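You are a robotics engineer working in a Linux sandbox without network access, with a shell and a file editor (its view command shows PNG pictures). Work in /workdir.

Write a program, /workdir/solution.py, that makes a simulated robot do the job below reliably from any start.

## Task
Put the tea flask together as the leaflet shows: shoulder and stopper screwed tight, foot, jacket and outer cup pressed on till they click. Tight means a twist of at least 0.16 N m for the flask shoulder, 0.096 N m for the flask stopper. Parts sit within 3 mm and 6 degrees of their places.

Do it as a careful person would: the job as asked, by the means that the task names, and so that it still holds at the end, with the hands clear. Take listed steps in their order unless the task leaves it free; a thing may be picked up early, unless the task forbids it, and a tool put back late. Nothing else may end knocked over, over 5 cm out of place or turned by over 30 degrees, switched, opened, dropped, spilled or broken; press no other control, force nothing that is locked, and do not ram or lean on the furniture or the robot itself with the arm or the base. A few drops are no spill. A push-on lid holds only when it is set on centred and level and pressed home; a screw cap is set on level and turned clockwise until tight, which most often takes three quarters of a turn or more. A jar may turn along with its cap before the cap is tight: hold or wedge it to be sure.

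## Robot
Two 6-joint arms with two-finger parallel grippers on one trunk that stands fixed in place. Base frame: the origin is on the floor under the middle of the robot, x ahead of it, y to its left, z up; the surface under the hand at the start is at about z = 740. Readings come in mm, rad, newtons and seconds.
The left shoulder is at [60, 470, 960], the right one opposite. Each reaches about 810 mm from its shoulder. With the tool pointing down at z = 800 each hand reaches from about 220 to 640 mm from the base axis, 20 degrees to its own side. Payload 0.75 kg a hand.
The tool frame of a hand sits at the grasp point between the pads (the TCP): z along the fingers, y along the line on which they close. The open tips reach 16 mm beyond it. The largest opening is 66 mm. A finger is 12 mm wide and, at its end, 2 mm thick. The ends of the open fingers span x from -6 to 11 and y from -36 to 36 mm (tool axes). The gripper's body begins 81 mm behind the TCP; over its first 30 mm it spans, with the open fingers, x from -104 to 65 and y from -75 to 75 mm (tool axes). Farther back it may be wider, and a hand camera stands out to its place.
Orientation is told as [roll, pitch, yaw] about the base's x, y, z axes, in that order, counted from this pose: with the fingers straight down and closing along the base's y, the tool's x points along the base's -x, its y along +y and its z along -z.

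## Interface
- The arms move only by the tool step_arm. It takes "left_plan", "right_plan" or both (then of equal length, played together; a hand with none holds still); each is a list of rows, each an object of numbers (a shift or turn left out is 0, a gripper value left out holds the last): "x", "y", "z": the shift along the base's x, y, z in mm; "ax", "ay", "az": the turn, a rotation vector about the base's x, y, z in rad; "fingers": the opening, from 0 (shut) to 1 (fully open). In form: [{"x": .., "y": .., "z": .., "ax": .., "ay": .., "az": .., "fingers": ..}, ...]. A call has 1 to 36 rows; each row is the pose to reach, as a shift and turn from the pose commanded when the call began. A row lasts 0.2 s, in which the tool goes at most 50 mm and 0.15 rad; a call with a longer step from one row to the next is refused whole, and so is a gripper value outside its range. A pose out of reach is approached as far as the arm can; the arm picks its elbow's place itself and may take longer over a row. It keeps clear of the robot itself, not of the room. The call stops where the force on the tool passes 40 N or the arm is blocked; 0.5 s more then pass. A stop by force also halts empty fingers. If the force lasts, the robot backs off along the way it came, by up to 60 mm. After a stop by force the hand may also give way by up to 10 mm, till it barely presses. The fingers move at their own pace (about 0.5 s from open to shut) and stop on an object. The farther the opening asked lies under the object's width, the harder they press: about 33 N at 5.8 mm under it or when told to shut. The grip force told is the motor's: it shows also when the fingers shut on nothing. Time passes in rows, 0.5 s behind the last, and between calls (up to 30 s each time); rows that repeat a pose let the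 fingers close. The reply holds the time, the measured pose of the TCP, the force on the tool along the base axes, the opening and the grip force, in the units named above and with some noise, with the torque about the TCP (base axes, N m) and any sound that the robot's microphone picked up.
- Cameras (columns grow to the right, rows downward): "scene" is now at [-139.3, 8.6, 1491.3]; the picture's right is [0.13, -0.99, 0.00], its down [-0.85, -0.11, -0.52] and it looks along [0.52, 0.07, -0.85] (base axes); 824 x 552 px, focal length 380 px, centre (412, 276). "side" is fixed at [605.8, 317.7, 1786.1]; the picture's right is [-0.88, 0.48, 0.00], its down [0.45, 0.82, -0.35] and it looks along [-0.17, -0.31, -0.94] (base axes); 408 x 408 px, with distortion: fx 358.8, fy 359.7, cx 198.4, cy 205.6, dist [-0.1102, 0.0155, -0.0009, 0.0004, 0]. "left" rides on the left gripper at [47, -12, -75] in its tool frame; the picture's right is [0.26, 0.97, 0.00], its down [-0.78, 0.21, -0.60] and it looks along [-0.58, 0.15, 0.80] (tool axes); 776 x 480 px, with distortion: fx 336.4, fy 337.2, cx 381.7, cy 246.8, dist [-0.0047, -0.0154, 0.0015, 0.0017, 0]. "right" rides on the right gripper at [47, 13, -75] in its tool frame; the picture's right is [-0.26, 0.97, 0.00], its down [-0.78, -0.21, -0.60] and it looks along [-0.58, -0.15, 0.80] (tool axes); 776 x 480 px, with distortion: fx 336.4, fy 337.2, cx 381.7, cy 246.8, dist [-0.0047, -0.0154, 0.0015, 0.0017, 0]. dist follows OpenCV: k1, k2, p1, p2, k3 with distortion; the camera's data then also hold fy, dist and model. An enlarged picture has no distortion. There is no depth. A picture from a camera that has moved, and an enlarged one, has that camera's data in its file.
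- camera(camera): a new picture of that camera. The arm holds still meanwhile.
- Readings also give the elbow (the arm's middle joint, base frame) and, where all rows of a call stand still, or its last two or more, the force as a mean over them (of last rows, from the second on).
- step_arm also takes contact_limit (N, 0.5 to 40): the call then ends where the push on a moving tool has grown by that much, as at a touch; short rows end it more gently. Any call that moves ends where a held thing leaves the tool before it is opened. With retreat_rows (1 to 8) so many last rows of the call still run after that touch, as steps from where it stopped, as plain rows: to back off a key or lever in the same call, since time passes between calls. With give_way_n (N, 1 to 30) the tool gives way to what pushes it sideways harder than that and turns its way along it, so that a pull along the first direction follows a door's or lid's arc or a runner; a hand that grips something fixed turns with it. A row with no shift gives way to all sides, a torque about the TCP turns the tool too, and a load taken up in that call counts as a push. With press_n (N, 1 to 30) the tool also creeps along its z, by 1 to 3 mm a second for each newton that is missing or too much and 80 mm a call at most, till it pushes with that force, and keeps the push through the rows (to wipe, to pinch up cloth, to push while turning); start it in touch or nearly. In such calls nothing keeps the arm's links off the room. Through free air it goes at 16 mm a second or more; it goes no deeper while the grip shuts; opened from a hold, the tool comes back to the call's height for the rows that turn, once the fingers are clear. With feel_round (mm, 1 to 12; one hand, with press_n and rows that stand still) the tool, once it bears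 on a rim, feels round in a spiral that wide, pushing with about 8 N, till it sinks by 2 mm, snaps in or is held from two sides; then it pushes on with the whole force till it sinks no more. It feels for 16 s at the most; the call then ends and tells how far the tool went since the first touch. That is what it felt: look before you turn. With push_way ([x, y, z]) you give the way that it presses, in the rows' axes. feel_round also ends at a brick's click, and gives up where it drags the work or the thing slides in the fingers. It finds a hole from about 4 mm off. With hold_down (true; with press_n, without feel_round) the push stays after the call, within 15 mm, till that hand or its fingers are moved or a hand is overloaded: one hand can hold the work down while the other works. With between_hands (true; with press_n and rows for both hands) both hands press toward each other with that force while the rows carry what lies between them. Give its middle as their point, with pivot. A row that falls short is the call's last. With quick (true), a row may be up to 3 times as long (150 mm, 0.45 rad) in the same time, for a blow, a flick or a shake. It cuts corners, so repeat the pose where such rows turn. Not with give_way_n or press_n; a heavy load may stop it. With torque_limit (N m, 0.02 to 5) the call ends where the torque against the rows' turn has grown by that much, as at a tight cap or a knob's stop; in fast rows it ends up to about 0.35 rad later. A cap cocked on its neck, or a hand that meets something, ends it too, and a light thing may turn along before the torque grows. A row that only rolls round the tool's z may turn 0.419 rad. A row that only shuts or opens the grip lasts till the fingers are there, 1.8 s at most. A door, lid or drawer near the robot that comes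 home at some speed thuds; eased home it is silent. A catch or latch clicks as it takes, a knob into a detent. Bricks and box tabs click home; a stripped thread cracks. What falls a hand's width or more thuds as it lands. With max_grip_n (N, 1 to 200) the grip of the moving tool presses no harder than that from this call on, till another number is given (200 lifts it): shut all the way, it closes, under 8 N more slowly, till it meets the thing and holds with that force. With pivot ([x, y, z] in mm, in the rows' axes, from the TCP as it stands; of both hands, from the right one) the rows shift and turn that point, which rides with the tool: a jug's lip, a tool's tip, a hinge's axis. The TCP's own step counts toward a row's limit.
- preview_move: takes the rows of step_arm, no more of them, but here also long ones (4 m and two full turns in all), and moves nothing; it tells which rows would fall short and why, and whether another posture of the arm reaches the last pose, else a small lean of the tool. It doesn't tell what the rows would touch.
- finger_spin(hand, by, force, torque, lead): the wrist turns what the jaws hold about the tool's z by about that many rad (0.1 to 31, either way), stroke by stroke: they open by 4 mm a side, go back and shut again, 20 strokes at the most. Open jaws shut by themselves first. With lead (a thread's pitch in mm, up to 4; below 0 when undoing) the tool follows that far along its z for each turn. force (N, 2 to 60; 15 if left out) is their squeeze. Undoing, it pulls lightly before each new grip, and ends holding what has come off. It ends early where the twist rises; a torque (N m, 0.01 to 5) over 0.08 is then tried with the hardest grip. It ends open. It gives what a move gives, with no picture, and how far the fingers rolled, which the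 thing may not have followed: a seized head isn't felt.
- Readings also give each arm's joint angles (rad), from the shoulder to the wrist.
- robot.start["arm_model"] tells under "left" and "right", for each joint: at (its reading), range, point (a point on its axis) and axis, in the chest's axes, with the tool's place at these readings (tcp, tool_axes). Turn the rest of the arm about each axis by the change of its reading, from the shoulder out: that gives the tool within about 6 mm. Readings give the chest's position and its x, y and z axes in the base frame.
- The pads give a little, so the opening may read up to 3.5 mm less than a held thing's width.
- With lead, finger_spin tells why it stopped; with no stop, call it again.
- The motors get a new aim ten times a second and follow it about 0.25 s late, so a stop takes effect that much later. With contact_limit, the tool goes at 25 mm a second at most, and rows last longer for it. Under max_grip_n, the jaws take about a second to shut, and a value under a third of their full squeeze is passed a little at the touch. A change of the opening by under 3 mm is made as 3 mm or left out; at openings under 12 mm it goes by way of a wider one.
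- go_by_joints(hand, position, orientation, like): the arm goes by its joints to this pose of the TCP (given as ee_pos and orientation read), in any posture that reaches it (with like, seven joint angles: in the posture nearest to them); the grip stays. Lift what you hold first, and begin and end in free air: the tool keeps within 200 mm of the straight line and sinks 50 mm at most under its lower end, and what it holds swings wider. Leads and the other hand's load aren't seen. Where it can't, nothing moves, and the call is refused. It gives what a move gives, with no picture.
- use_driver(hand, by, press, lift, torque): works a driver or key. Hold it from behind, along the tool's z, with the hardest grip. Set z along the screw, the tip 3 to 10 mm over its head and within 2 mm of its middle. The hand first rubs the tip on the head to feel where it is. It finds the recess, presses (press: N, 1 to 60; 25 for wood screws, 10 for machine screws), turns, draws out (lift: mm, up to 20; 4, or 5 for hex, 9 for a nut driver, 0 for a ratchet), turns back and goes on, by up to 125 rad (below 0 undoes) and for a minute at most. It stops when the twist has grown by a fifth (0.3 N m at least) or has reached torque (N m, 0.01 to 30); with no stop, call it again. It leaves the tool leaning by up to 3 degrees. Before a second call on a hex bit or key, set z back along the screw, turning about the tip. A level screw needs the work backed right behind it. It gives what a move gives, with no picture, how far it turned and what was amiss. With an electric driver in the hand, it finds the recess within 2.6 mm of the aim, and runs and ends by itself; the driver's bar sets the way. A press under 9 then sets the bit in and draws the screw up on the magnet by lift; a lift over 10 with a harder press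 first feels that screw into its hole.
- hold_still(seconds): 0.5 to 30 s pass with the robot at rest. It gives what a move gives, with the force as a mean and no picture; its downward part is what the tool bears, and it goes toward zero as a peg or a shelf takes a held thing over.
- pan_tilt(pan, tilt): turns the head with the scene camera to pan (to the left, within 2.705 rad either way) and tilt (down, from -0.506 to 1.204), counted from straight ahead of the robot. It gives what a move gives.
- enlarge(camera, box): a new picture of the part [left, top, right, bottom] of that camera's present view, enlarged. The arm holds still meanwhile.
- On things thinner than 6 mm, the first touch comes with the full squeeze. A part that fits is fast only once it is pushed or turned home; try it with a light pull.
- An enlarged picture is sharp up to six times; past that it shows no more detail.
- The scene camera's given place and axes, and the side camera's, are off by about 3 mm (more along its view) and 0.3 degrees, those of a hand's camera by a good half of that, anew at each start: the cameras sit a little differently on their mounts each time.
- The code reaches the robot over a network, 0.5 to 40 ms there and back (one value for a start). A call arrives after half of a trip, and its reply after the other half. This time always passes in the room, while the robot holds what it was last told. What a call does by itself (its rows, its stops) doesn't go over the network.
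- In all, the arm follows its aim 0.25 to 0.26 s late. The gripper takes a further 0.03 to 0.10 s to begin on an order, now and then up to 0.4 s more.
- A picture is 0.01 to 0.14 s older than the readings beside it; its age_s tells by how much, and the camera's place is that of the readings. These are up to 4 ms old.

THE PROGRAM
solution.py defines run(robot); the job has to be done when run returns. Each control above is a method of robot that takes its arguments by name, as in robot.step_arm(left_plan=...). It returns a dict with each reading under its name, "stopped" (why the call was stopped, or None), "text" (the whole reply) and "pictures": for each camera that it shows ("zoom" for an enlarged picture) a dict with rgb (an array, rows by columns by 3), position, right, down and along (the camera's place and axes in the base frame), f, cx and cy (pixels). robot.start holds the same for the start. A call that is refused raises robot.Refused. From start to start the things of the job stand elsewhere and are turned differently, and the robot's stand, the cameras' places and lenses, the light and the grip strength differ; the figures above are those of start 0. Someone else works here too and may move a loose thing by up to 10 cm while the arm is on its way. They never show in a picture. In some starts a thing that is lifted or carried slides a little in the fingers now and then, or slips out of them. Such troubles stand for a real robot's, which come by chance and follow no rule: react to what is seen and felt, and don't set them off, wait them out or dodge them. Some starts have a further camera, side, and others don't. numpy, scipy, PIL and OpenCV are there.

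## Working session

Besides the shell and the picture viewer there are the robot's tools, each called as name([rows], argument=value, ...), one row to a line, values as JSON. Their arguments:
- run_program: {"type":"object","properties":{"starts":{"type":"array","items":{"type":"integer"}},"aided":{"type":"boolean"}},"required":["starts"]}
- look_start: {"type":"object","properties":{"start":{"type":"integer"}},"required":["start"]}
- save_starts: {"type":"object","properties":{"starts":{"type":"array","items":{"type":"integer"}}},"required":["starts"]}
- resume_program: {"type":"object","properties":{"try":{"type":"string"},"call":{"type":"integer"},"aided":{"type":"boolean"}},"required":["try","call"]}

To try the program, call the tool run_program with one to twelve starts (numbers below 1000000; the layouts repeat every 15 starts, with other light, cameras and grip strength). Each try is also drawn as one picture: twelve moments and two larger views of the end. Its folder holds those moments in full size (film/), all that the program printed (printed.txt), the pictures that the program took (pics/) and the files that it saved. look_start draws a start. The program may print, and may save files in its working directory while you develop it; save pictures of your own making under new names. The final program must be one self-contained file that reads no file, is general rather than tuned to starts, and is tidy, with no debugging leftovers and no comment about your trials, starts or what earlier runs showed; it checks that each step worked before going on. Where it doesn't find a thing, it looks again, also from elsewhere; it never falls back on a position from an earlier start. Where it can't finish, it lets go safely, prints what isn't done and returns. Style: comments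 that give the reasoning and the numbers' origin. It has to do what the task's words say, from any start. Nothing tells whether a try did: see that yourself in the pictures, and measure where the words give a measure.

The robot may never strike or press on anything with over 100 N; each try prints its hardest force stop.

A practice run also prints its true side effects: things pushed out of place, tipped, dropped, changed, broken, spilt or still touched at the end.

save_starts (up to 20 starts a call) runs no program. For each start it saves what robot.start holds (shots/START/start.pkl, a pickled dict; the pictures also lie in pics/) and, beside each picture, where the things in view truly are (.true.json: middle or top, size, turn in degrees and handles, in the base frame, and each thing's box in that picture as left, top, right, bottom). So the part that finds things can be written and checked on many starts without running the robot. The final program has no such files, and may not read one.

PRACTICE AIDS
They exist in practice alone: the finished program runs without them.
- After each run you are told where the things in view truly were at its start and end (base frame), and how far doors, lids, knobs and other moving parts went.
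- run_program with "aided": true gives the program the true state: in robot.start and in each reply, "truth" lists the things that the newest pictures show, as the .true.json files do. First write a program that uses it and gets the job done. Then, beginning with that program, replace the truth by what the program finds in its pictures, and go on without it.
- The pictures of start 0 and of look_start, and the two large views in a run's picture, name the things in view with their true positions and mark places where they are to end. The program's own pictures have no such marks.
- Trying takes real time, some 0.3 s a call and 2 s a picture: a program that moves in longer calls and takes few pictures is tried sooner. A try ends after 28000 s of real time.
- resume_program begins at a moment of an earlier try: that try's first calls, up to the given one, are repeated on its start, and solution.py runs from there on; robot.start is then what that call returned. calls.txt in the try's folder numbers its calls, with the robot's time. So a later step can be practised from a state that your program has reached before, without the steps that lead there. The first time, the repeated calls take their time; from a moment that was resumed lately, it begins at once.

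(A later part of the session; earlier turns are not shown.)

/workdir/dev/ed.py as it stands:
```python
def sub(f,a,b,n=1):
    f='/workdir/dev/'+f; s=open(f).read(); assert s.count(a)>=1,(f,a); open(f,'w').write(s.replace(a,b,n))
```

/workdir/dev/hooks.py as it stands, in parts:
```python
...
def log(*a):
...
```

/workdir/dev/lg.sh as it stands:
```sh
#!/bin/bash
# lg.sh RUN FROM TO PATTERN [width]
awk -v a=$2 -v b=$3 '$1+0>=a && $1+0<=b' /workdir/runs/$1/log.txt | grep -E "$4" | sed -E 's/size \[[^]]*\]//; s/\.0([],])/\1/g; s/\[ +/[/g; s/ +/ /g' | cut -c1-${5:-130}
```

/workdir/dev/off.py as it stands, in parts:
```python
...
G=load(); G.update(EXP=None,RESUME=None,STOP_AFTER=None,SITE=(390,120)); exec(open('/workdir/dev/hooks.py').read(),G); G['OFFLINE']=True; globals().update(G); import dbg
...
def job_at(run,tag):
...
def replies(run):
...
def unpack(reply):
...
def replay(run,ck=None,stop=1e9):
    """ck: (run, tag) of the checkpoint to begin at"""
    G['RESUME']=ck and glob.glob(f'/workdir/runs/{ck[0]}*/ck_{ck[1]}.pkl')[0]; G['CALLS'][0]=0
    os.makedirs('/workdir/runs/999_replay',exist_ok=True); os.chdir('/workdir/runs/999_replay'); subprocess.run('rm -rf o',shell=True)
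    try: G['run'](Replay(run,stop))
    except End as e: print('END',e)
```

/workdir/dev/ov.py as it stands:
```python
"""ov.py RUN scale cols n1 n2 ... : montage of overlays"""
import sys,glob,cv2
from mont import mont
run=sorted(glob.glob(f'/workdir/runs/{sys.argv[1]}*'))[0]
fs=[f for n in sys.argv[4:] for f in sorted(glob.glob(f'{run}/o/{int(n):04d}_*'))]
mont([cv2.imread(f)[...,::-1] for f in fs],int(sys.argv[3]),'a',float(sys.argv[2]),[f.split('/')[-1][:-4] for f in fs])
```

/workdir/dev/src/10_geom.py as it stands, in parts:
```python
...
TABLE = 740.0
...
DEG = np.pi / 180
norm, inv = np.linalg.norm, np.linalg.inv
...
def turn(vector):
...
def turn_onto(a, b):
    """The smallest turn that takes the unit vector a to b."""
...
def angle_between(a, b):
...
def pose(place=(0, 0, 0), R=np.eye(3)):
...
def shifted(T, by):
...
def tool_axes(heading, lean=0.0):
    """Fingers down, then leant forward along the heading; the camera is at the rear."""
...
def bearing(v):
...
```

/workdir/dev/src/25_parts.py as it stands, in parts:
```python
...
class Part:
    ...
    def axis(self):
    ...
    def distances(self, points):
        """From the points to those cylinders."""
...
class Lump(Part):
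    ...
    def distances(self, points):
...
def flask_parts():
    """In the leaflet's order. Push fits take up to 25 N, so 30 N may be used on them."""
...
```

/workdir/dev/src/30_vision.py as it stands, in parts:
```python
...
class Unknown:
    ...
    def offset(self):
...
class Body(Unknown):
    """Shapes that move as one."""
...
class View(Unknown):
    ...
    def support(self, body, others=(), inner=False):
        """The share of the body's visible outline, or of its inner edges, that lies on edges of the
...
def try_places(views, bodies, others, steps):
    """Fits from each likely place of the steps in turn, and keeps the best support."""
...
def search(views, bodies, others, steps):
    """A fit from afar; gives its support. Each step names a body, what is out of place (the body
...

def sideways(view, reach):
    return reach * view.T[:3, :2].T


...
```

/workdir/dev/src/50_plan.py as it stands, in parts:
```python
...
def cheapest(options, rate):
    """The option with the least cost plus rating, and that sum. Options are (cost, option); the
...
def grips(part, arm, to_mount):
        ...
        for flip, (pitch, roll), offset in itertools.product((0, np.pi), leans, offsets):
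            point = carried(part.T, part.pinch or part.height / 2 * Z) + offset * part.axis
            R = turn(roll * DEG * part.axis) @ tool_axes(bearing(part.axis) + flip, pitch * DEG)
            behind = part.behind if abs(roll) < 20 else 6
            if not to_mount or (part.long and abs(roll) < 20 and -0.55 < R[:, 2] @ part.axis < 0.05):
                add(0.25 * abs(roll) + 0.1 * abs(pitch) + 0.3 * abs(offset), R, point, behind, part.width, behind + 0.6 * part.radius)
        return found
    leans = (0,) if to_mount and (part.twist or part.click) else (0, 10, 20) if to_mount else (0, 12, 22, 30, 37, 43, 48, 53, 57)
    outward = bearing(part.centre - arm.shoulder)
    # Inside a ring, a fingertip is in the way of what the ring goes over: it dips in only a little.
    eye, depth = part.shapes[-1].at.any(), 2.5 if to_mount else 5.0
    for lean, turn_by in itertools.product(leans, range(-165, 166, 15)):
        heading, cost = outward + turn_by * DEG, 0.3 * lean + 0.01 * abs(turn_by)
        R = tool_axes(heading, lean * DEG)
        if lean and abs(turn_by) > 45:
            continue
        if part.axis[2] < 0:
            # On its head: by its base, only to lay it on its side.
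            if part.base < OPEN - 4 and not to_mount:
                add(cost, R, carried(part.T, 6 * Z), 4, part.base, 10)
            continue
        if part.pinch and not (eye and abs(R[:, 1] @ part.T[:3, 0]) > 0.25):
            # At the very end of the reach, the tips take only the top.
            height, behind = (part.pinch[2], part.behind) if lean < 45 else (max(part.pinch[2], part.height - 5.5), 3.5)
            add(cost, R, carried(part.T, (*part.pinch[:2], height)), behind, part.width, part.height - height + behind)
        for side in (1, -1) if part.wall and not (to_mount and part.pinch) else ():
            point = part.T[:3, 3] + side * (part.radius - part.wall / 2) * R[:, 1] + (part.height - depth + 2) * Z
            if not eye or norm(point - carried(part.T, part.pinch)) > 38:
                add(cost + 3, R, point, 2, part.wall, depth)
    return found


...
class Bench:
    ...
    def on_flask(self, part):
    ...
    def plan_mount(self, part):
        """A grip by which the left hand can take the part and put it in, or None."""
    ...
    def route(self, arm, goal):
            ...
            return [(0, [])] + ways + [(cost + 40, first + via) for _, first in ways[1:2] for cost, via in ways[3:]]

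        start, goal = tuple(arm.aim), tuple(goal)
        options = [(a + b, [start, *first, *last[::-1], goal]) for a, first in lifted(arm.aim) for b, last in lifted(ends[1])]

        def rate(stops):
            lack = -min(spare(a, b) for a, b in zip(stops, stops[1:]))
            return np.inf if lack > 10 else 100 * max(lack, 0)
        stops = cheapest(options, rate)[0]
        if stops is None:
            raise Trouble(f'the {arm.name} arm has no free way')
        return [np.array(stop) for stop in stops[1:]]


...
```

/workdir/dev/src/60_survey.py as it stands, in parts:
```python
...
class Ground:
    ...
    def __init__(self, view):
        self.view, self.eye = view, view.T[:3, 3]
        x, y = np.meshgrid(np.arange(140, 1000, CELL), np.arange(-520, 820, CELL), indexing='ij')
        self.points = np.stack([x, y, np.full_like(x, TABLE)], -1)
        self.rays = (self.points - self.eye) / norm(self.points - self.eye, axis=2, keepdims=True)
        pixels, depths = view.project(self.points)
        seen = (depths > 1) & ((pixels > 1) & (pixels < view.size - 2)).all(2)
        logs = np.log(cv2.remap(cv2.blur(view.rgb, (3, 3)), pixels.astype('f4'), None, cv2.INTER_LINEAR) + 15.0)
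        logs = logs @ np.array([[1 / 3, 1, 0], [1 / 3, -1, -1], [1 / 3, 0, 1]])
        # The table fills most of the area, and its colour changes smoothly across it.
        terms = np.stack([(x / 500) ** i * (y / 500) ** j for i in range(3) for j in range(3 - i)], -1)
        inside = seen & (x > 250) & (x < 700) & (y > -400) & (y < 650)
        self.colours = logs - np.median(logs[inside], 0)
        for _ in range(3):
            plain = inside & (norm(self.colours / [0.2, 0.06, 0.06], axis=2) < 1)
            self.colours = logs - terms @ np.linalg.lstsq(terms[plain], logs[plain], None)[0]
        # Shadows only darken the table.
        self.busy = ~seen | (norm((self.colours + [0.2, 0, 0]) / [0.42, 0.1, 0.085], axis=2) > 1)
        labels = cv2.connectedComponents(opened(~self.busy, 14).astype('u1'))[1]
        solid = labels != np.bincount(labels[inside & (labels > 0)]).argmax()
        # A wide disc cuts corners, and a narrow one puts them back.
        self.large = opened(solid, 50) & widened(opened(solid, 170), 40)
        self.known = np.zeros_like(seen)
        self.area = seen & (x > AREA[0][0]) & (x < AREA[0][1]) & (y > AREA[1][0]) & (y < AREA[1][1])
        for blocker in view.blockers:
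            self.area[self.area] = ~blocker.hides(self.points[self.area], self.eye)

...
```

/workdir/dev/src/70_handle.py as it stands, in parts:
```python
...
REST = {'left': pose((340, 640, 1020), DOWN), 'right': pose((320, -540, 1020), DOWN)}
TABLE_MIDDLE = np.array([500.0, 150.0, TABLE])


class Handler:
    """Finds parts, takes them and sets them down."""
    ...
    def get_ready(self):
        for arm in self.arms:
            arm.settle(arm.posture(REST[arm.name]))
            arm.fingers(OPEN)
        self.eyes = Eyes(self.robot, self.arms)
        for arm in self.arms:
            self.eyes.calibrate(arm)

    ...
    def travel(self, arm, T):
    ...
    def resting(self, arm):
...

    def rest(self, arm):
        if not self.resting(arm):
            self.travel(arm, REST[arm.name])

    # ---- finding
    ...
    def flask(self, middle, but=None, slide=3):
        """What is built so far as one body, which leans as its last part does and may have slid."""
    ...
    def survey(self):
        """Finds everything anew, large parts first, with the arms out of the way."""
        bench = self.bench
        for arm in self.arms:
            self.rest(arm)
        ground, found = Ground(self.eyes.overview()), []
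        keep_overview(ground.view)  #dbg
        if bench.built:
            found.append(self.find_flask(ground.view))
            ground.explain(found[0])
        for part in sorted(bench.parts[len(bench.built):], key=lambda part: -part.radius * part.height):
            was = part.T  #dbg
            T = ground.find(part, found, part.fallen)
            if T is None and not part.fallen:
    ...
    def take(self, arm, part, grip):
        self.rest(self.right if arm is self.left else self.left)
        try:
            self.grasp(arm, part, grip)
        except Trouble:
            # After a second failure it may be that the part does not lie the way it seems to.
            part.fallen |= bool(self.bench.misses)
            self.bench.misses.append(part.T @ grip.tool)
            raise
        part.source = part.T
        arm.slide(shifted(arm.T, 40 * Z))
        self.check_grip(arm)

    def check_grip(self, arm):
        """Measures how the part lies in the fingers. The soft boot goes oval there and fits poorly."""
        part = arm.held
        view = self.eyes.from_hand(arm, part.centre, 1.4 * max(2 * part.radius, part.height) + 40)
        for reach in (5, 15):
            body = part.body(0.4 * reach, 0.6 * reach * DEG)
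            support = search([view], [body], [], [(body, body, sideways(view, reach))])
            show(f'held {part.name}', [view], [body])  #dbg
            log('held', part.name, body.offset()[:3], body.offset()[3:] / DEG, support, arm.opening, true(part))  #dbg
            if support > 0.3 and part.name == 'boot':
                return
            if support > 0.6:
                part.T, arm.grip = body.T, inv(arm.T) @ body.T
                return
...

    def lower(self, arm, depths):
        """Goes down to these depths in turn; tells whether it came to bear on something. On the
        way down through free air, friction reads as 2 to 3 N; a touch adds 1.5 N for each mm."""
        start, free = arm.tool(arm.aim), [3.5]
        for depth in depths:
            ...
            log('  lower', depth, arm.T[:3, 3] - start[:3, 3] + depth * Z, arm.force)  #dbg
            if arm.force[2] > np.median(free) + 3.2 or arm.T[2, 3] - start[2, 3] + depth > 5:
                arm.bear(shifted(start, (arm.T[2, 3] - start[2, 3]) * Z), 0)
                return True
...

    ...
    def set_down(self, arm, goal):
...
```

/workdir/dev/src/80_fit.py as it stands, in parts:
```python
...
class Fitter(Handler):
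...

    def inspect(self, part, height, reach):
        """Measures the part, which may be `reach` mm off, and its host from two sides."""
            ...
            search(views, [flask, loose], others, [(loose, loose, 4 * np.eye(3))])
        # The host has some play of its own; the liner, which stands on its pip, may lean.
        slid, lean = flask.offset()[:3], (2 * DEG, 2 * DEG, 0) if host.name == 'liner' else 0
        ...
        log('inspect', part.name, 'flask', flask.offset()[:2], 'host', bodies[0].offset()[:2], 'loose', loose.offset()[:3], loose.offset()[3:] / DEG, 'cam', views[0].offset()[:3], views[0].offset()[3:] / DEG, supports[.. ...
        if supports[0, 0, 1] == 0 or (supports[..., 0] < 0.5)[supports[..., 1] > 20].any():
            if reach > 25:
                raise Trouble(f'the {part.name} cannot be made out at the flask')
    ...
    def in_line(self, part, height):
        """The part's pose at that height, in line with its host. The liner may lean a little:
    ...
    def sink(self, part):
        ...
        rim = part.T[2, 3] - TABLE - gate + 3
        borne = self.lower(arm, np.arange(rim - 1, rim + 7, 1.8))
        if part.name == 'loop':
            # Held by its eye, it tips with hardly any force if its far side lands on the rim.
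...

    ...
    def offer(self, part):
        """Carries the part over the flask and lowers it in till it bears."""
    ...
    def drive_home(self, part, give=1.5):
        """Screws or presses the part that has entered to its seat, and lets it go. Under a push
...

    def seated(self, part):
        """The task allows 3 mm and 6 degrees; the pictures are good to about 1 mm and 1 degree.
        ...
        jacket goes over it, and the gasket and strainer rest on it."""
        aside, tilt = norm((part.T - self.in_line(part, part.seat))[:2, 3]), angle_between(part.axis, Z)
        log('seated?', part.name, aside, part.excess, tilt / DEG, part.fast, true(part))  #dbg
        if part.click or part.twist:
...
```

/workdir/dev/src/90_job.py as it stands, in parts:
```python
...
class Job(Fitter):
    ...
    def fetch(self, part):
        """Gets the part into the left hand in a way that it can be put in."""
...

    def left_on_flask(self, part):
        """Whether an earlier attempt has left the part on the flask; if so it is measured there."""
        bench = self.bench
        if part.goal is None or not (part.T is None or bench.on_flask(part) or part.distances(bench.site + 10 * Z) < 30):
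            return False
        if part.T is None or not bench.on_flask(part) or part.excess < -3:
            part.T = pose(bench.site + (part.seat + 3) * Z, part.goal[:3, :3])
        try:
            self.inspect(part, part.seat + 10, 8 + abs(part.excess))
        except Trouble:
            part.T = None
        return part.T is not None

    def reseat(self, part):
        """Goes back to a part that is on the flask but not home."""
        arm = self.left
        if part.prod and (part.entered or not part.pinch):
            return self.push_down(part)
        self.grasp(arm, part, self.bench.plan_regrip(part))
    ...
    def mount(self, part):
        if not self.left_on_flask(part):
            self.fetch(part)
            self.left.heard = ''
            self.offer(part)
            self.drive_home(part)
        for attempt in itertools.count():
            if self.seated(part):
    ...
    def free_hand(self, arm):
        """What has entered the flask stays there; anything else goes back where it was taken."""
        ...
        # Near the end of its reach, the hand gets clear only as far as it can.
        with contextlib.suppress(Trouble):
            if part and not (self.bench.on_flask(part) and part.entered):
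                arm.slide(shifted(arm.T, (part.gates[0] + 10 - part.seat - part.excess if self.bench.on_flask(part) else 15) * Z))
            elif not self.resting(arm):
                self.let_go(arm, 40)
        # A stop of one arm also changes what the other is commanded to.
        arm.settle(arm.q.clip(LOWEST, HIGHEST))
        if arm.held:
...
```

```bash
cd /workdir/dev; cat > e_.py <<'E'
from ed import sub
sub('src/80_fit.py','''        # The host has some play of its own;''','''        if part.wall and not self.left.held and views[0].support(loose, [flask])[0] < 0.75:
            loose = max([loose, *self.hung(part, views, flask)], key=lambda body: evidence(views, body, [flask]))
        # The host has some play of its own;''')
sub('src/80_fit.py','''    def inspect(self, part, height, reach):''','''    def hung(self, part, views, flask):
        """Fits for a ring that hangs on a rim by one side, at about 30 degrees."""
        for side in map(level, np.arange(8) * 45 * DEG):
            T = pose(flask.T[:3, 3] + (part.gates[-1] - 10) * Z + 6 * side, turn(30 * DEG * np.cross(Z, side)) @ part.goal[:3, :3])
            body = Body(part.shapes, T, 4, 10 * DEG, part.height / 2 * Z)
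            try_places(views, [flask, body], [], [(body, body, 5 * np.eye(3))])
            log('  hung', body.offset()[:3], angle_between(body.T[:3, 2], Z) / DEG, np.ravel([view.support(body, [flask]) for view in views]))  #dbg
            yield body

    def inspect(self, part, height, reach):''')
sub('src/30_vision.py','''def sideways(view, reach):''','''def evidence(views, body, others):
    """How many more points of the body's outline lie on edges than would by chance."""
    return sum((support - 0.5) * count for support, count in (view.support(body, others) for view in views))


def sideways(view, reach):''')
E
python3 e_.py; python3 build.py; cat > a_.py <<'E'
from off import *
replay('031_start105',('031_start105','loop'),480)
E
python3 a_.py | tail -14 | cut -c1-220; python3 ov.py 999_replay 0.7 1 479
```

```text
2351 lines
472   lower 5.05 [-0.64 -0.18  0.05] [ 0.77 -3.08  6.41]
475 inspect gasket flask [ 0.24  0.09] host [-0.22 -0.27] loose [ 0.53  0.23 -0.02] [-0.62 -2.99 -0.00] cam [-0.12  0.36 -0.59] [ 0.05 -0.10 -0.06] [ 0.92  0.83  0.00  0.93] [ 111  365    0  340] H [  0.93  52.00   0.00 
475 landed gasket 18.39 
479   hung [-3.57  3.90  0.43] 33.15 [  0.36  81.00   0.00   0.00]
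479   hung [ 4.85  6.90 -0.36] 37.35 [  0.56  84.00   0.00   0.00]
479   hung [ 3.99 -0.21 -2.54] 30.26 [  0.40  72.00   0.54  23.00]
479   hung [-3.10 -3.69 -6.23] 32.06 [   0.36  110.00    0.83   47.00]
479   hung [ 1.86  0.14 -1.18] 32.33 [   0.49  135.00    0.79   43.00]
479   hung [ 3.19  2.40  2.60] 22.57 [   0.88  148.00    0.93   24.00]
479   hung [-1.56  7.01 -0.53] 27.04 [   0.60  136.00    0.84   22.00]
479   hung [-0.95 10.42 -0.64] 28.04 [  0.45  92.00   0.00   0.00]
479 inspect gasket flask [-0.19 -0.13] host [-0.50 -0.69] loose [ 3.10  2.25  2.67] [-4.46  6.48  0.84] cam [-0.33 -0.53 -0.33] [ 0.15 -0.04 -0.06] [ 0.88  0.84  0.95  0.93] [ 147  360   24  353] H [  0.92  64.00   0.84 
479 seated? gasket 3.49 16.37 22.32 False 
END 481 step_arm vs step_arm
```

View /workdir/pics/a.png

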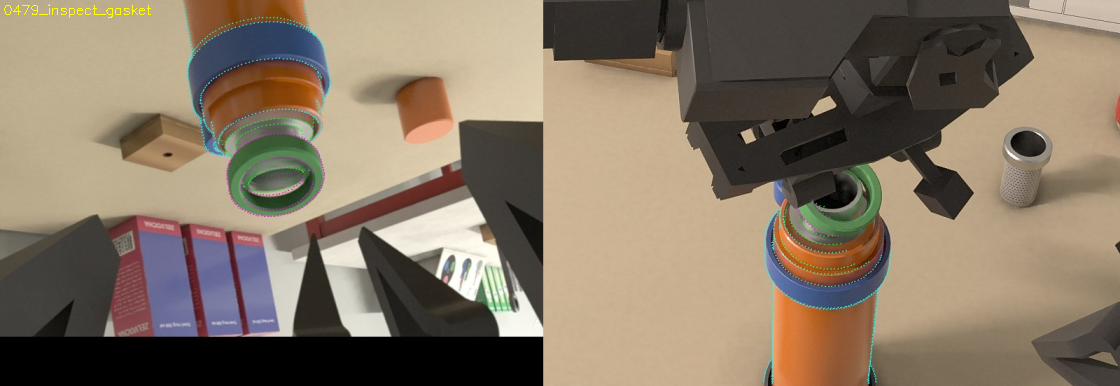

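```bash
cd /workdir/dev; cat > e_.py <<'E'
from ed import sub
sub('src/80_fit.py','''by one side, at about 30 degrees."""''','''by one side; it then slants by about 25 degrees."""''')
sub('src/80_fit.py','''(part.gates[-1] - 10) * Z + 6 * side, turn(30 * DEG''','''(part.gates[-1] - 9) * Z + 4 * side, turn(25 * DEG''')
sub('src/80_fit.py','''        borne = self.lower(arm, np.arange(rim - 1, rim + 7, 1.8))
''','''        # The gasket has to wedge on the neck, or it tips off when it is let go.
        borne = self.lower(arm, np.arange(rim - 1, rim + 7, 1.8), TOUCH if part.pinch else 2 * TOUCH)
''')
sub('src/70_handle.py','''    def lower(self, arm, depths):
        """Goes down to these depths in turn; tells whether it came to bear on something. On the
        way down through free air, friction reads as 2 to 3 N; a touch adds 1.5 N for each mm."""''','''    def lower(self, arm, depths, touch=TOUCH):
        """Goes down to these depths in turn; tells whether it came to bear on something."""''')
sub('src/70_handle.py','''np.median(free) + 3.2 or''','''np.median(free) + touch or''')
sub('src/70_handle.py','''TABLE_MIDDLE = np.array([500.0, 150.0, TABLE])
''','''TABLE_MIDDLE = np.array([500.0, 150.0, TABLE])
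# On the way down through free air, friction reads as 2 to 3 N; so many N more are a touch.
TOUCH = 3.2
''')
sub('src/70_handle.py','''        part.source = part.T
''','''        if not self.bench.on_flask(part):
            part.source = part.T
''')
sub('src/50_plan.py','''        R = tool_axes(heading, lean * DEG)
        if lean and''','''        R = turn_onto(Z, part.axis * np.sign(part.axis[2])) @ tool_axes(heading, lean * DEG)
        if lean and''')
sub('src/50_plan.py','''(part.height - depth + 2) * Z
''','''(part.height - depth + 2) * part.axis
''')
sub('src/80_fit.py','''    def seated(self, part):''','''    def misfit(self, part):
        """How far the part is beside its place, and by what angle it slants."""
        return norm((part.T - self.in_line(part, part.seat))[:2, 3]), angle_between(part.axis, Z)

    def seated(self, part):''')
sub('src/80_fit.py','''        aside, tilt = norm((part.T - self.in_line(part, part.seat))[:2, 3]), angle_between(part.axis, Z)
''','''        aside, tilt = self.misfit(part)
''')
sub('src/90_job.py','''        arm = self.left
        if part.prod and (part.entered or not part.pinch):
''','''        arm, (aside, tilt) = self.left, self.misfit(part)
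        # A ring that hangs on the rim by one side cannot be pushed home: it is put on anew.
        grip = part.wall and aside > 2.5 and tilt > 12 * DEG and self.bench.plan_mount(part)
        if grip:
            self.take(arm, part, grip)
            return self.put_in(part)
        if part.prod and (part.entered or not part.pinch):
''')
sub('src/90_job.py','''            self.fetch(part)
            self.left.heard = ''
            self.offer(part)
            self.drive_home(part)
''','''            self.fetch(part)
            self.put_in(part)
''')
sub('src/90_job.py','''    def left_on_flask(self, part):
        """Whether an earlier attempt has left the part on the flask; if so it is measured there."""
        bench = self.bench
        if part.goal is None or not (part.T is None or bench.on_flask(part) or part.distances(bench.site + 10 * Z) < 30):
            return False
        if part.T is None or not bench.on_flask(part) or part.excess < -3:
            part.T = pose(bench.site + (part.seat + 3) * Z, part.goal[:3, :3])
        try:
            self.inspect(part, part.seat + 10, 8 + abs(part.excess))
        except Trouble:
            part.T = None
        return part.T is not None
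''','''    def put_in(self, part):
        self.left.heard = ''
        self.offer(part)
        self.drive_home(part)

    def left_on_flask(self, part):
        """Whether an earlier attempt has left the part on the flask; if so it is measured there.
        The scene camera alone may take it for one that stands on the table behind the flask."""
        if part.goal is None:
            return False
        bench, eye = self.bench, self.eyes.lenses['scene']['position']
        behind = None if part.T is None or bench.on_flask(part) else part.T
        if behind is not None and angle_between(part.centre - eye, bench.site + part.gates[-1] * Z - eye) > 4 * DEG:
            return False
        if part.T is None or behind is not None or part.excess < -3:
            part.T = pose(bench.site + (part.seat + 3) * Z, part.goal[:3, :3])
        try:
            self.inspect(part, part.seat + 10, 8 + abs(part.excess))
        except Trouble:
            part.T = behind
            return False
        return True
''')
E
python3 e_.py; python3 - <<'E'
import numpy as np
eye=np.array([-139,9,1491.]); site=np.array([360,140,740.])
def ang(a,b): return np.degrees(np.arccos(a@b/np.linalg.norm(a)/np.linalg.norm(b)))
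for n,seat,g,h in [('foot',4,16,30),('cush',20,37,24),('liner',30,47,170),('jacket',20,37,158),('loop',142,169,16),('gasket',180,204,10),('str',155,203,54),('sh',166,181,54),('stop',211,224,26),('ic',195.5,223,47),('oc',195,246,52)]:
    print(n,[round(ang(site+[0,0,z+h/2]-eye,site+[0,0,g]-eye),1) for z in (seat,g)],end='; ')
E
```

```text
foot [np.float64(0.1), np.float64(0.6)]; cush [np.float64(0.2), np.float64(0.5)]; liner [np.float64(2.8), np.float64(3.6)]; jacket [np.float64(2.5), np.float64(3.2)]; loop [np.float64(0.9), np.float64(0.4)]; gasket [np.float64(1.0), np.float64(0.3)]; str [np.float64(1.1), np.float64(1.4)]; sh [np.float64(0.6), np.float64(1.4)]; stop [np.float64(0.0), np.float64(0.7)]; ic [np.float64(0.2), np.float64(1.3)]; oc [np.float64(1.4), np.float64(1.5)]; 
```

```bash
cd /workdir/dev; cat > e_.py <<'E'
from ed import sub
sub('src/90_job.py','''        try:
            self.inspect(part, part.seat + 10, 8 + abs(part.excess))
        except Trouble:
            part.T = behind
            return False
        return True
''','''        with contextlib.suppress(Trouble):
            self.inspect(part, part.seat + 10, 8 + abs(part.excess))
            if bench.on_flask(part):
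                return True
        part.T = behind
        return False
''')
sub('src/50_plan.py','''        R = turn_onto(Z, part.axis * np.sign(part.axis[2])) @ tool_axes(heading, lean * DEG)
''','''        R = slant @ tool_axes(heading, lean * DEG)
''')
sub('src/50_plan.py','''    outward = bearing(part.centre - arm.shoulder)
    # Inside''','''    outward, slant = bearing(part.centre - arm.shoulder), turn_onto(Z, part.axis * np.sign(part.axis[2]))
    # Inside''')
E
python3 e_.py; cp exp.py exp_drop.py; cat > exp.py <<'E'
_restore = restore
def restore(job):
    _restore(job); g = job.bench['gasket']; g.goal = pose(job.bench.site); g.source = pose([440, 250, 740]); job.all_seen = True
    job.survey()
E
python3 build.py EXP=1 "RESUME='/workdir/runs/031_start105/ck_gasket.pkl'"; sed -n '659,664p' ../runs/031_start105/calls.txt | cut -c1-80
```

```text
2375 lines
659 1203.6 s enlarge
660 1203.7 s enlarge
661 1203.7 s enlarge
662 1209.2 s enlarge
663 1213.8 s step_arm
664 1216.5 s step_arm
```

resume_program(try="031_start105", call=661)

```text
start 105: the program ran to its end; ended at 1656 s after 249 calls; force stops 1, the hardest at 40 N; side effects: tf shoulder is still touched; picture: runs/032_start105/film.png
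truly, at the start (base frame, mm): flask boot middle [537.0, 70.0, 746.0], turned 22.0 degrees; liner cushion middle [631.0, 151.0, 752.0], turned -52.0 degrees; steel liner middle [375.0, 269.0, 764.0], turned -146.0 degrees; carry loop middle [457.0, -291.0, 748.0], turned 63.0 degrees; neck gasket middle [393.0, -18.0, 745.0], turned 147.0 degrees; tea strainer middle [522.0, -10.0, 767.0], turned -5.0 degrees; inner cup middle [449.0, -174.0, 764.0], turned 50.0 degrees; flask foot middle [537.0, 203.0, 755.0], turned -169.0 degrees; flask jacket middle [277.0, 268.0, 772.0], turned 101.0 degrees; flask shoulder middle [291.0, -50.0, 767.0], turned 9.0 degrees; flask stopper middle [609.0, -89.0, 753.0], turned -34.0 degrees; outer cup middle [377.0, 471.0, 766.0], turned -74.0 degrees; liner block middle [610.0, 290.0, 752.0], turned -90.0 degrees
truly, at the end (base frame, mm): flask boot middle [352.0, 34.0, 775.0], turned -10.0 degrees; liner cushion middle [347.0, 7.0, 773.0], turned -11.0 degrees; steel liner middle [331.0, -74.0, 773.0], turned -9.0 degrees; carry loop middle [340.0, -111.0, 770.0], turned -10.0 degrees; neck gasket middle [317.0, -152.0, 771.0], turned 170.0 degrees; tea strainer middle [317.0, -153.0, 770.0], turned -15.0 degrees; inner cup middle [449.0, -174.0, 764.0], turned 50.0 degrees; flask foot middle [350.0, 21.0, 774.0], turned 168.0 degrees; flask jacket middle [335.0, -57.0, 773.0], turned -12.0 degrees; flask shoulder middle [496.0, 305.0, 941.0], turned 50.0 degrees; flask stopper middle [609.0, -89.0, 753.0], turned -34.0 degrees; outer cup middle [377.0, 471.0, 766.0], turned -74.0 degrees; liner block middle [610.0, 290.0, 752.0], turned -90.0 degrees; small mug box middle [880.0, 460.0, 840.0], turned -90.0 degrees
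shoulder: the shoulder does not go in
shoulder: the left arm did not get there: stopped in row 18 (left hand): the force on the tool passed its limit at 40 N (the readings are from after the stop) (hand on the other arm); the commanded pose is now the measured one
shoulder: it found no way there; nothing moved
shoulder: it found no way there; nothing moved
shoulder: it found no way there; nothing moved
shoulder: the left arm did not get there: out of reach
shoulder: it found no way there; nothing moved
shoulder: the left arm did not get there: out of reach
The left hand is not clear: it found no way there; nothing moved
The left hand is not clear: the left arm did not get there: out of reach
Not put in: shoulder, stopper, inner cup, outer cup
```

```bash
cd /workdir/dev; ./lg.sh 032_start105 0 9999 "checkpoint|landed|seated|TROUBLE|gripped|held|!!" 150; a=$(grep -m1 "landed shoulder" ../runs/032_start105/log.txt | cut -d' ' -f1); ./lg.sh 032_start105 $((a-22)) $((a+22)) "inspect|line|lower" 175
```

```text
670 ==== checkpoint gasket sim None real 758 cpu 7
674 seated? gasket 2.72 1.34 0.64 False 
674 ==== checkpoint strainer sim 1216.8 real 769 cpu 12
685 gripped strainer 31.40 32.80
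687 held strainer [1.07 0.83 -0.72] [0.72 -1.71 -0.00] 0.78 31.40 
714 gripped strainer 31.80 32.80
716 held strainer [1.10 -0.93 -0.58] [-2.07 -0.93 -0.00] 0.78 31.80 
719 held strainer [-1.03 -1.09 0.73] [-1.71 1.81 -0.01] 0.85 31.80 
749 landed strainer 6.11 
758 seated? strainer 1.99 -1.37 0.69 False 
758 ==== checkpoint shoulder sim 1372.1 real 1001 cpu 48
772 gripped shoulder 40.00 41
774 held shoulder [1.32 -0.63 0.59] [0.12 -0.52 -0.00] 0.81 40.00 
777 held shoulder [0.06 0.03 -0.07] [-0.14 0.12 -0.00] 0.74 40.00 
791 landed shoulder 14.75 
805 landed shoulder 13.39 
825 landed shoulder 12.42 
845 landed shoulder 11.81 
863 landed shoulder 11.54 
882 landed shoulder 11.95 
885 TROUBLE shoulder the shoulder does not go in
888 !! step_arm [] stopped in row 18 (left hand): the force on the tool passed its limit at 40 N (the readings are from after the stop) (hand on the o
888 TROUBLE shoulder the left arm did not get there: stopped in row 18 (left hand): the force on the tool passed its limit at 40 N (the readings are f
889 !! step_arm ['heard: thud'] None
890 TROUBLE shoulder it found no way there; nothing moved
892 TROUBLE shoulder it found no way there; nothing moved
894 TROUBLE shoulder it found no way there; nothing moved
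897 !! step_arm ['left hand out of reach, approached as far as the arm can: row 6 (row 6: the arm would meet the other arm; short by 10.0 mm and 0.052
897 TROUBLE shoulder the left arm did not get there: out of reach
899 TROUBLE shoulder it found no way there; nothing moved
900 !! step_arm ['left hand out of reach, approached as far as the arm can: row 1 (row 1: the arm would meet the other arm; short by 10.0 mm and 0.017
902 !! step_arm ['left hand out of reach, approached as far as the arm can: row 5 (row 5: the arm would meet the other arm; short by 33.0 mm and 0.105
902 TROUBLE shoulder the left arm did not get there: out of reach
781 inspect shoulder flask [-0.19 -0.14] host [-0.22 -0.01] loose [-2.02 -0.33 -1.41] [-0.45 -1.40 0.01] cam [-7.34 -0.38 -2.78] [0.96 -1.06 -1.53] [0.84 0.69 0.89 0.80] [123 
781 line 209 [0.32 -1.50 -0.76] 1.71 [0.66 -1.04 2.64]
781 line 194 [0.32 -1.50 14.24] 1.71 [0.66 -1.04 2.64]
784 inspect shoulder flask [-0.03 -0.18] host [-0.11 0.02] loose [0.91 -0.06 -0.27] [-0.06 0.19 -0.00] cam [1.32 1.31 0.45] [-0.30 -0.04 -0.31] [0.77 0.82 0.90 0.79] [177 221 
784 line 194 [0.69 0.27 -0.48] 0.15 [0.55 -1.48 2.85]
784 line 181 [0.69 0.27 12.52] 0.15 [0.55 -1.48 2.85]
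787 inspect shoulder flask [0.16 0.23] host [-0.43 -0.10] loose [0.61 0.10 -0.81] [0.40 0.29 0.00] cam [-0.07 1.48 0.01] [-0.15 0.01 -0.24] [0.84 0.93 0.93 0.87] [163 160 112 
787 line 181 [0.27 0.73 0.11] 0.43 [1.25 -1.09 2.49]
788 lower 2.11 [0.30 -0.51 1.71] [2.10 -2.05 7.16]
791 inspect shoulder flask [-0.06 -0.03] host [-0.43 -0.09] loose [-0.05 0.15 0.04] [0.15 -0.18 -0.00] cam [-0.53 0.68 0.31] [-0.08 0.03 -0.21] [0.87 0.93 0.94 0.87] [159 160 
794 inspect shoulder flask [0.22 0.05] host [-0.05 -0.03] loose [-0.18 -0.13 0.34] [-0.14 0.12 0.00] cam [-0.62 0.43 0.54] [-0.09 0.00 -0.29] [0.72 0.86 0.90 0.86] [161 202 12
794 line 181 [-0.06 -0.01 7.27] 0.42 [0.05 0.34 -4.05]
799 inspect shoulder flask [-0.15 -0.10] host [-0.30 -0.02] loose [0.33 0.26 -0.23] [0.11 -0.20 0.00] cam [-0.38 0.60 -0.18] [-0.04 -0.02 -0.17] [0.86 0.95 0.93 0.88] [162 158
799 line 181 [0.70 -0.26 -0.04] 0.33 [-4.42 6.43 -0.75]
800 lower 1.96 [0.29 -0.40 0.84] [-0.80 1.28 5.36]
801 lower 3.76 [0.29 -0.41 2.55] [1.22 -1.54 6.63]
802 lower 5.56 [0.27 -0.60 3.24] [1.96 -2.64 9.46]
805 inspect shoulder flask [0.03 0.03] host [-0.40 -0.08] loose [0.52 0.63 0.67] [2.37 -3.21 0.02] cam [-1.24 -0.62 -0.30] [0.18 -0.16 -0.13] [0.87 0.96 0.94 0.87] [157 153 10
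808 inspect shoulder flask [0.16 -0.01] host [0.14 0.03] loose [-0.29 -0.38 -0.30] [0.05 0.51 0.02] cam [0.26 1.35 0.70] [-0.30 0.04 -0.22] [0.77 0.90 0.95 0.87] [159 183 102 
808 line 181 [1.27 1.30 3.65] 3.80 [0.49 0.42 -4.43]
813 inspect shoulder flask [-0.03 -0.05] host [-0.34 -0.03] loose [0.59 -0.39 0.59] [-0.07 0.18 0.00] cam [-0.02 0.59 -0.22] [-0.02 0.04 -0.13] [0.88 0.96 0.92 0.88] [169 155 
813 line 181 [0.96 -0.49 -0.40] 0.39 [-3.21 3.98 -1.24]
```

```bash
cd /workdir/dev; ./lg.sh 032_start105 660 676 "inspect|hung|found" 230; python3 ov.py 032_start105 0.6 2 674 758 781 791
```

```text
674 inspect gasket flask [0.00 -0.10] host [-0.20 -0.48] loose [-3.34 -1.47 -1.66] [0.54 0.36 -0.00] cam [-5.49 3.46 -0.60] [0.23 -0.17 -1.85] [0.77 0.86 0.55 0.88] [69 278 97 486] H [0.86 46.00 0.75 68.00] 0.62
```

View /workdir/pics/a.png

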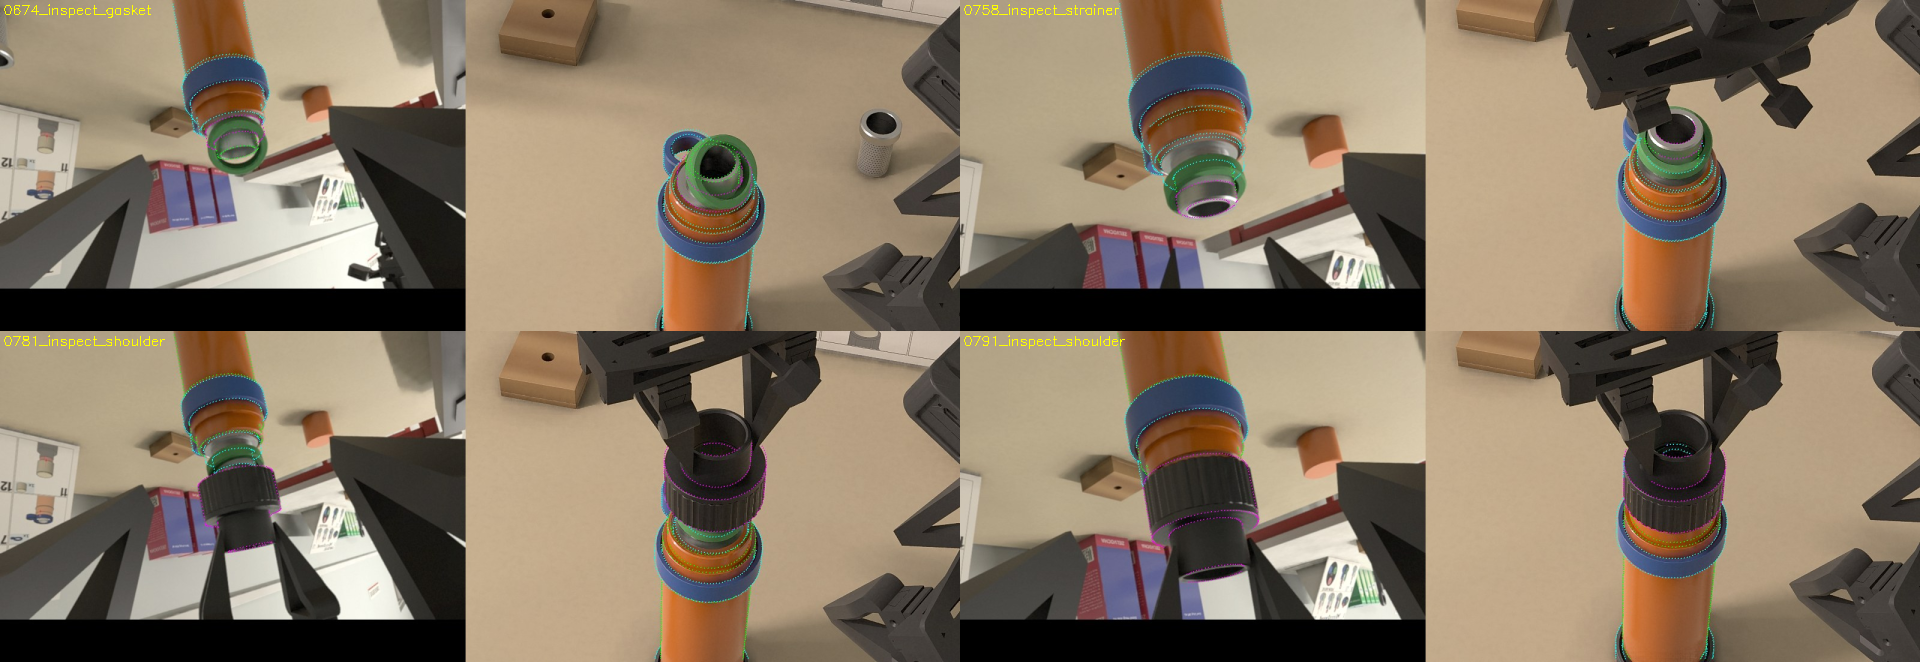

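```bash
cd /workdir/runs; python3 - <<'E'
import glob,re,collections,numpy as np
D=collections.defaultdict(list)
for f in sorted(glob.glob('02[89]*/log.txt')+glob.glob('03[01]*/log.txt')):
    for l in open(f):
        if ' inspect ' in l:
            g=re.findall(r'\[([^\]]*)\]',l); s=[float(x) for x in g[6].split()]; c=[float(x) for x in g[7].split()]
        m=re.search(r'seated\? ([a-z ]+) ',l)
        if m and '105' not in f: D[m[1]].append((s[0],s[2] if c[2]>20 else np.nan,(s[0]*c[0]+s[2]*c[2])/(c[0]+c[2]),c[0],c[2]))
np.set_printoptions(precision=2,suppress=True)
for k,v in D.items():
    v=np.array(v); print(k,len(v),'R',np.sort(v[:,0])[:3],'S',np.sort(v[:,1])[:3],'both',np.sort(v[:,2])[:4],'med',np.nanmedian(v,0))
E
```

```text
foot 32 R [0.95 0.96 0.96] S [0.75 0.75 0.75] both [0.88 0.88 0.89 0.89] med [  0.98   0.8    0.91 132.    86.  ]
cushion 32 R [0.55 0.95 0.96] S [0.55 0.94 0.95] both [0.55 0.95 0.96 0.97] med [ 0.98  0.98  0.98 65.   49.  ]
liner 50 R [0.77 0.8  0.9 ] S [0.71 0.76 0.87] both [0.73 0.77 0.9  0.9 ] med [  0.98   0.94   0.95 140.   241.  ]
jacket 33 R [0.89 0.91 0.93] S [0.83 0.83 0.84] both [0.88 0.88 0.88 0.88] med [  0.97   0.86   0.89 170.   333.  ]
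loop 33 R [0.88 0.88 0.91] S [0.85 0.86 0.88] both [0.88 0.89 0.9  0.91] med [  0.97   0.95   0.96 163.   187.  ]
gasket 67 R [0.83 0.9  0.91] S [0.9  0.9  0.91] both [0.87 0.93 0.94 0.95] med [ 0.98  0.97  0.97 96.   98.  ]
strainer 30 R [0.71 0.71 0.71] S [0.85 0.87 0.87] both [0.76 0.8  0.81 0.81] med [ 0.78  0.91  0.84 73.5  63.5 ]
shoulder 33 R [0.86 0.86 0.86] S [0.85 0.86 0.86] both [0.86 0.87 0.87 0.87] med [  0.91   0.9    0.9  148.   175.  ]
stopper 29 R [0.88 0.89 0.9 ] S [0.86 0.9  0.9 ] both [0.89 0.9  0.91 0.92] med [ 0.94  0.93  0.94 63.   58.  ]
inner cup 29 R [0.89 0.9  0.91] S [0.73 0.81 0.81] both [0.85 0.87 0.88 0.88] med [  0.94   0.89   0.92 100.    76.  ]
outer cup 29 R [0.87 0.89 0.9 ] S [0.77 0.79 0.82] both [0.84 0.84 0.88 0.9 ] med [ 0.96  0.95  0.95 80.   97.  ]
```

```bash
cd /workdir/dev; cat > e_.py <<'E'
from ed import sub
sub('src/80_fit.py','''        if part.wall and not self.left.held and views[0].support(loose, [flask])[0] < 0.75:
''','''        if part.wall and not self.left.held and min(view.support(loose, [flask])[0] for view in views) < 0.85:
''')
sub('src/80_fit.py','''        if supports[0, 0, 1] == 0 or (supports[..., 0] < 0.5)[supports[..., 1] > 20].any():
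''','''        # The edges of the flask alone may bear out two thirds of a part that is not there at all.
        doubtful = supports[0, 0, 1] == 0 or (not self.left.held and np.average(supports[:, 0, 0], weights=supports[:, 0, 1]) < 0.7)
        if doubtful or (supports[..., 0] < 0.5)[supports[..., 1] > 20].any():
''')
sub('src/70_handle.py','''    def rest(self, arm):
        if not self.resting(arm):
            self.travel(arm, REST[arm.name])
''','''    def rest(self, but=None):
        for arm in self.arms:
            if arm is not but and not self.resting(arm):
                self.travel(arm, REST[arm.name])
''')
sub('src/70_handle.py','''        for arm in self.arms:
            self.rest(arm)
        ground''','''        self.rest()
        ground''')
sub('src/70_handle.py','''                self.rest(arm)
                if part.T''','''                self.rest()
                if part.T''')
sub('src/70_handle.py','''        self.rest(self.right if arm is self.left else self.left)
''','''        self.rest(but=arm)
''')
sub('src/70_handle.py','''        part = arm.held
        self.travel(arm, shifted(goal, 40''','''        part = arm.held
        self.rest(but=arm)
        self.travel(arm, shifted(goal, 40''')
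sub('src/50_plan.py','''        stops = cheapest(options, rate)[0]
        if stops is None:''','''        stops = cheapest(options, rate)[0] if end_room[1] > -5 else None
        if stops is None:''')
E
python3 e_.py; sed -n '/def free_hand/,$p' src/90_job.py | head -48; grep -n "rest(" dry.py fall.py
```

```text
    def free_hand(self, arm):
        """What has entered the flask stays there; anything else goes back where it was taken."""
        part = arm.held
        # Near the end of its reach, the hand gets clear only as far as it can.
        with contextlib.suppress(Trouble):
            if part and not (self.bench.on_flask(part) and part.entered):
                arm.slide(shifted(arm.T, (part.gates[0] + 10 - part.seat - part.excess if self.bench.on_flask(part) else 15) * Z))
            elif not self.resting(arm):
                self.let_go(arm, 40)
        # A stop of one arm also changes what the other is commanded to.
        arm.settle(arm.q.clip(LOWEST, HIGHEST))
        if arm.held:
            self.set_down(arm, part.source)

    def recover(self):
        """Frees the hands. Where the foot or the jacket has been taken off again, the step before
        is gone over: the boot may have been moved, or the liner left askew."""
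        bench = self.bench
        for arm in self.arms:
            self.free_hand(arm)
        part = bench.parts[len(bench.built)]
        if part.name in ('foot', 'jacket') and part.goal is not None and (part.long if part.T is None else not bench.on_flask(part)):
            bench.built.pop()
            part.goal = None

    def clear_away(self):
        """Leaves the hands empty and at rest, as far as that can be done safely."""
        for arm in self.arms:
            for action in (self.free_hand, self.rest):
                try:
                    action(arm)
                except Exception as trouble:
                    print(f'The {arm.name} hand is not clear: {trouble}')

    def build(self):
        """Gives the parts that are not in place."""
        bench, troubles, troubled = self.bench, collections.Counter(), False
        while len(bench.built) < len(bench.parts) and max(troubles.values(), default=0) < 8:
            try:
                if troubled:
                    self.recover()
                if not self.eyes:
                    self.get_ready()
                if troubled or not bench.built:
                    self.survey()
                part, troubled = bench.parts[len(bench.built)], False
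                checkpoint(self, part.name)  #dbg
                (self.mount if bench.built else self.set_boot)(part)
dry.py:45:        for a in s.arms: s.rest(a)
```

```bash
cd /workdir/dev; cat > e_.py <<'E'
from ed import sub
sub('src/90_job.py','''    def free_hand(self, arm):
        """What has entered the flask stays there; anything else goes back where it was taken."""
''','''    def draw_back(self, arm):
        """Gets the hand clear, with its part unless that has entered the flask."""
''')
sub('src/90_job.py','''        if arm.held:
            self.set_down(arm, part.source)
''','''
    def free_hands(self):
        """Leaves the hands empty and at rest: what they still hold goes back where it was taken."""
        for arm in self.arms:
            self.draw_back(arm)
        for arm in self.arms:
            if arm.held:
                self.set_down(arm, arm.held.source)
        self.rest()
''')
sub('src/90_job.py','''        for arm in self.arms:
            self.free_hand(arm)
''','''        self.free_hands()
''')
sub('src/90_job.py','''        """Leaves the hands empty and at rest, as far as that can be done safely."""
        for arm in self.arms:
            for action in (self.free_hand, self.rest):
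                try:
                    action(arm)
                except Exception as trouble:
                    print(f'The {arm.name} hand is not clear: {trouble}')
''','''        for _ in range(3):
            try:
                return self.free_hands()
            except Exception as trouble:
                print(f'The hands are not clear: {trouble}')
''')
sub('dry.py','for a in s.arms: s.rest(a)','s.rest()')
E
python3 e_.py; python3 build.py; cat > tab.py <<'E'
"""False positives: inspect for the next part on the pictures that ended the last step."""
from off import *
import sys,io,contextlib,re
os.chdir('/workdir/runs/999_replay'); G['show']=lambda *a,**k:None
for run in sys.argv[1:]:
    R=replies(run); out=[]
    for p in flask_parts()[2:]:
        res=[]
        for reach in (11,32):
            job=job_at(run,p.name.replace(' ','_')); n=G['CALLS'][0]; part=job.bench[p.name]
            if R[n][0]!='enlarge' or R[n-1][1].get('camera')!='right': break
            class F:
                def enlarge(s,camera,box): return unpack(R[n-(camera=='right')][2])
            job.eyes.robot=F(); job.watch=lambda h:False; part.goal=pose(job.bench.site); part.T=pose(job.bench.site+(part.seat+3)*Z)
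            b=io.StringIO(); ins=job.inspect
            if reach==11: job.inspect=lambda *a: 1/0
            with contextlib.redirect_stdout(b):
                try: ins(part,part.seat+10,reach); ok='ACC'+('+SEAT' if job.seated(part) else '')
                except Exception: ok=''
            g=re.findall(r'\[([^\]]*)\]',[l for l in b.getvalue().splitlines() if ' inspect ' in l][0]); s=[float(x) for x in g[6].split()]
            res.append(f'{s[0]*100:.0f}/{s[2]*100:.0f}{ok}')
        out.append(p.name[:4]+' '+','.join(res))
    print(run[-3:],'; '.join(out),flush=True)
E
export OMP_NUM_THREADS=1; (timeout 560 python3 tab.py 031_start10{1,2,3} & timeout 560 python3 tab.py 031_start10{4,6,7}; wait)
```

```text
2378 lines
101 cush 76/64ACC,81/65ACC; line 43/56,38/54; jack 44/17,39/15; loop 0/54,0/53; gask 71/0ACC,68/0; stra 53/46,59/47; shou 42/45,31/49; stop ; inne 64/56,41/61; oute 58/30,43/20
104 cush 83/79ACC,85/0ACC; line 18/59,39/29; jack 19/20,49/20; loop 0/69,0/68; gask 32/67,53/50; stra 40/49,35/50; shou 30/65,24/70; stop 50/79,49/79; inne 47/40,46/39; oute 49/39,48/37
102 cush 48/65,68/73ACC; line 58/69,50/39; jack 48/29,34/35; loop 0/60,0/60; gask 45/65,52/81; stra 77/90ACC,75/91ACC; shou 41/57,40/58; stop 66/66,61/76; inne 67/38,49/47; oute 61/19,58/19
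106 cush 88/60ACC,88/58ACC; line 20/71,24/69; jack 40/23,46/23; loop 0/65,0/65; gask 63/0,63/0; stra 77/80ACC,83/74ACC; shou 41/36,42/28; stop 31/71,46/60; inne 65/52,65/20; oute 31/58,38/51
```

```bash
cd /workdir/dev; sed -i "s/ok='ACC'+/ok=f'ACC({part.excess:.0f},{job.misfit(part)[0]:.0f},{job.misfit(part)[1]\/DEG:.0f})'+/; s/out.append(p.name\[:4\]+' '+','.join(res))/out+=[p.name[:4]+' '+','.join(res)]*('ACC' in ''.join(res))/" tab.py; export OMP_NUM_THREADS=1; (timeout 570 python3 tab.py 031_start10{1,2,3} 031_start11{0,1,2} & timeout 570 python3 tab.py 031_start10{4,6,7,8,9}; wait)
```

```text
101 cush 76/64ACC(-5,5,8),81/65ACC(-3,7,13); gask 71/0ACC(13,11,18),68/0
104 cush 83/79ACC(-6,4,9),85/0ACC(-7,2,8)
102 cush 48/65,68/73ACC(-5,4,6); stra 77/90ACC(-9,1,3),75/91ACC(-9,1,3)
106 cush 88/60ACC(-6,3,8),88/58ACC(-6,3,8); stra 77/80ACC(-10,3,5),83/74ACC(-10,3,5)
```

```bash
cd /workdir/dev; cat > e_.py <<'E'
from ed import sub
sub('src/80_fit.py','''        # The edges of the flask alone may bear out two thirds of a part that is not there at all.
        doubtful = supports[0, 0, 1] == 0 or (not self.left.held and np.average(supports[:, 0, 0], weights=supports[:, 0, 1]) < 0.7)
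        if doubtful or (supports[..., 0] < 0.5)[supports[..., 1] > 20].any():
''','''        # The flask's own edges may bear out two thirds of a part that is not there, and more of a sunk one.
        sure = self.left.held or (evidence(views, loose, bodies + others, 0.7) > 0 and loose.T[2, 3] > TABLE + part.seat - 3)
        if not sure or supports[0, 0, 1] == 0 or (supports[..., 0] < 0.5)[supports[..., 1] > 20].any():
''')
sub('src/80_fit.py','evidence(views, body, [flask]))','evidence(views, body, [flask], 0.5))')
sub('src/30_vision.py','''def evidence(views, body, others):
    """How many more points of the body's outline lie on edges than would by chance."""
    return sum((support - 0.5) * count''','''def evidence(views, body, others, chance):
    """How many more points of the body's outline lie on edges than the share that would by chance."""
    return sum((support - chance) * count''')
E
python3 e_.py; python3 build.py EXP=1 "RESUME='/workdir/runs/031_start105/ck_gasket.pkl'" "STOP_AFTER='gasket'"
```

```text
2382 lines
```

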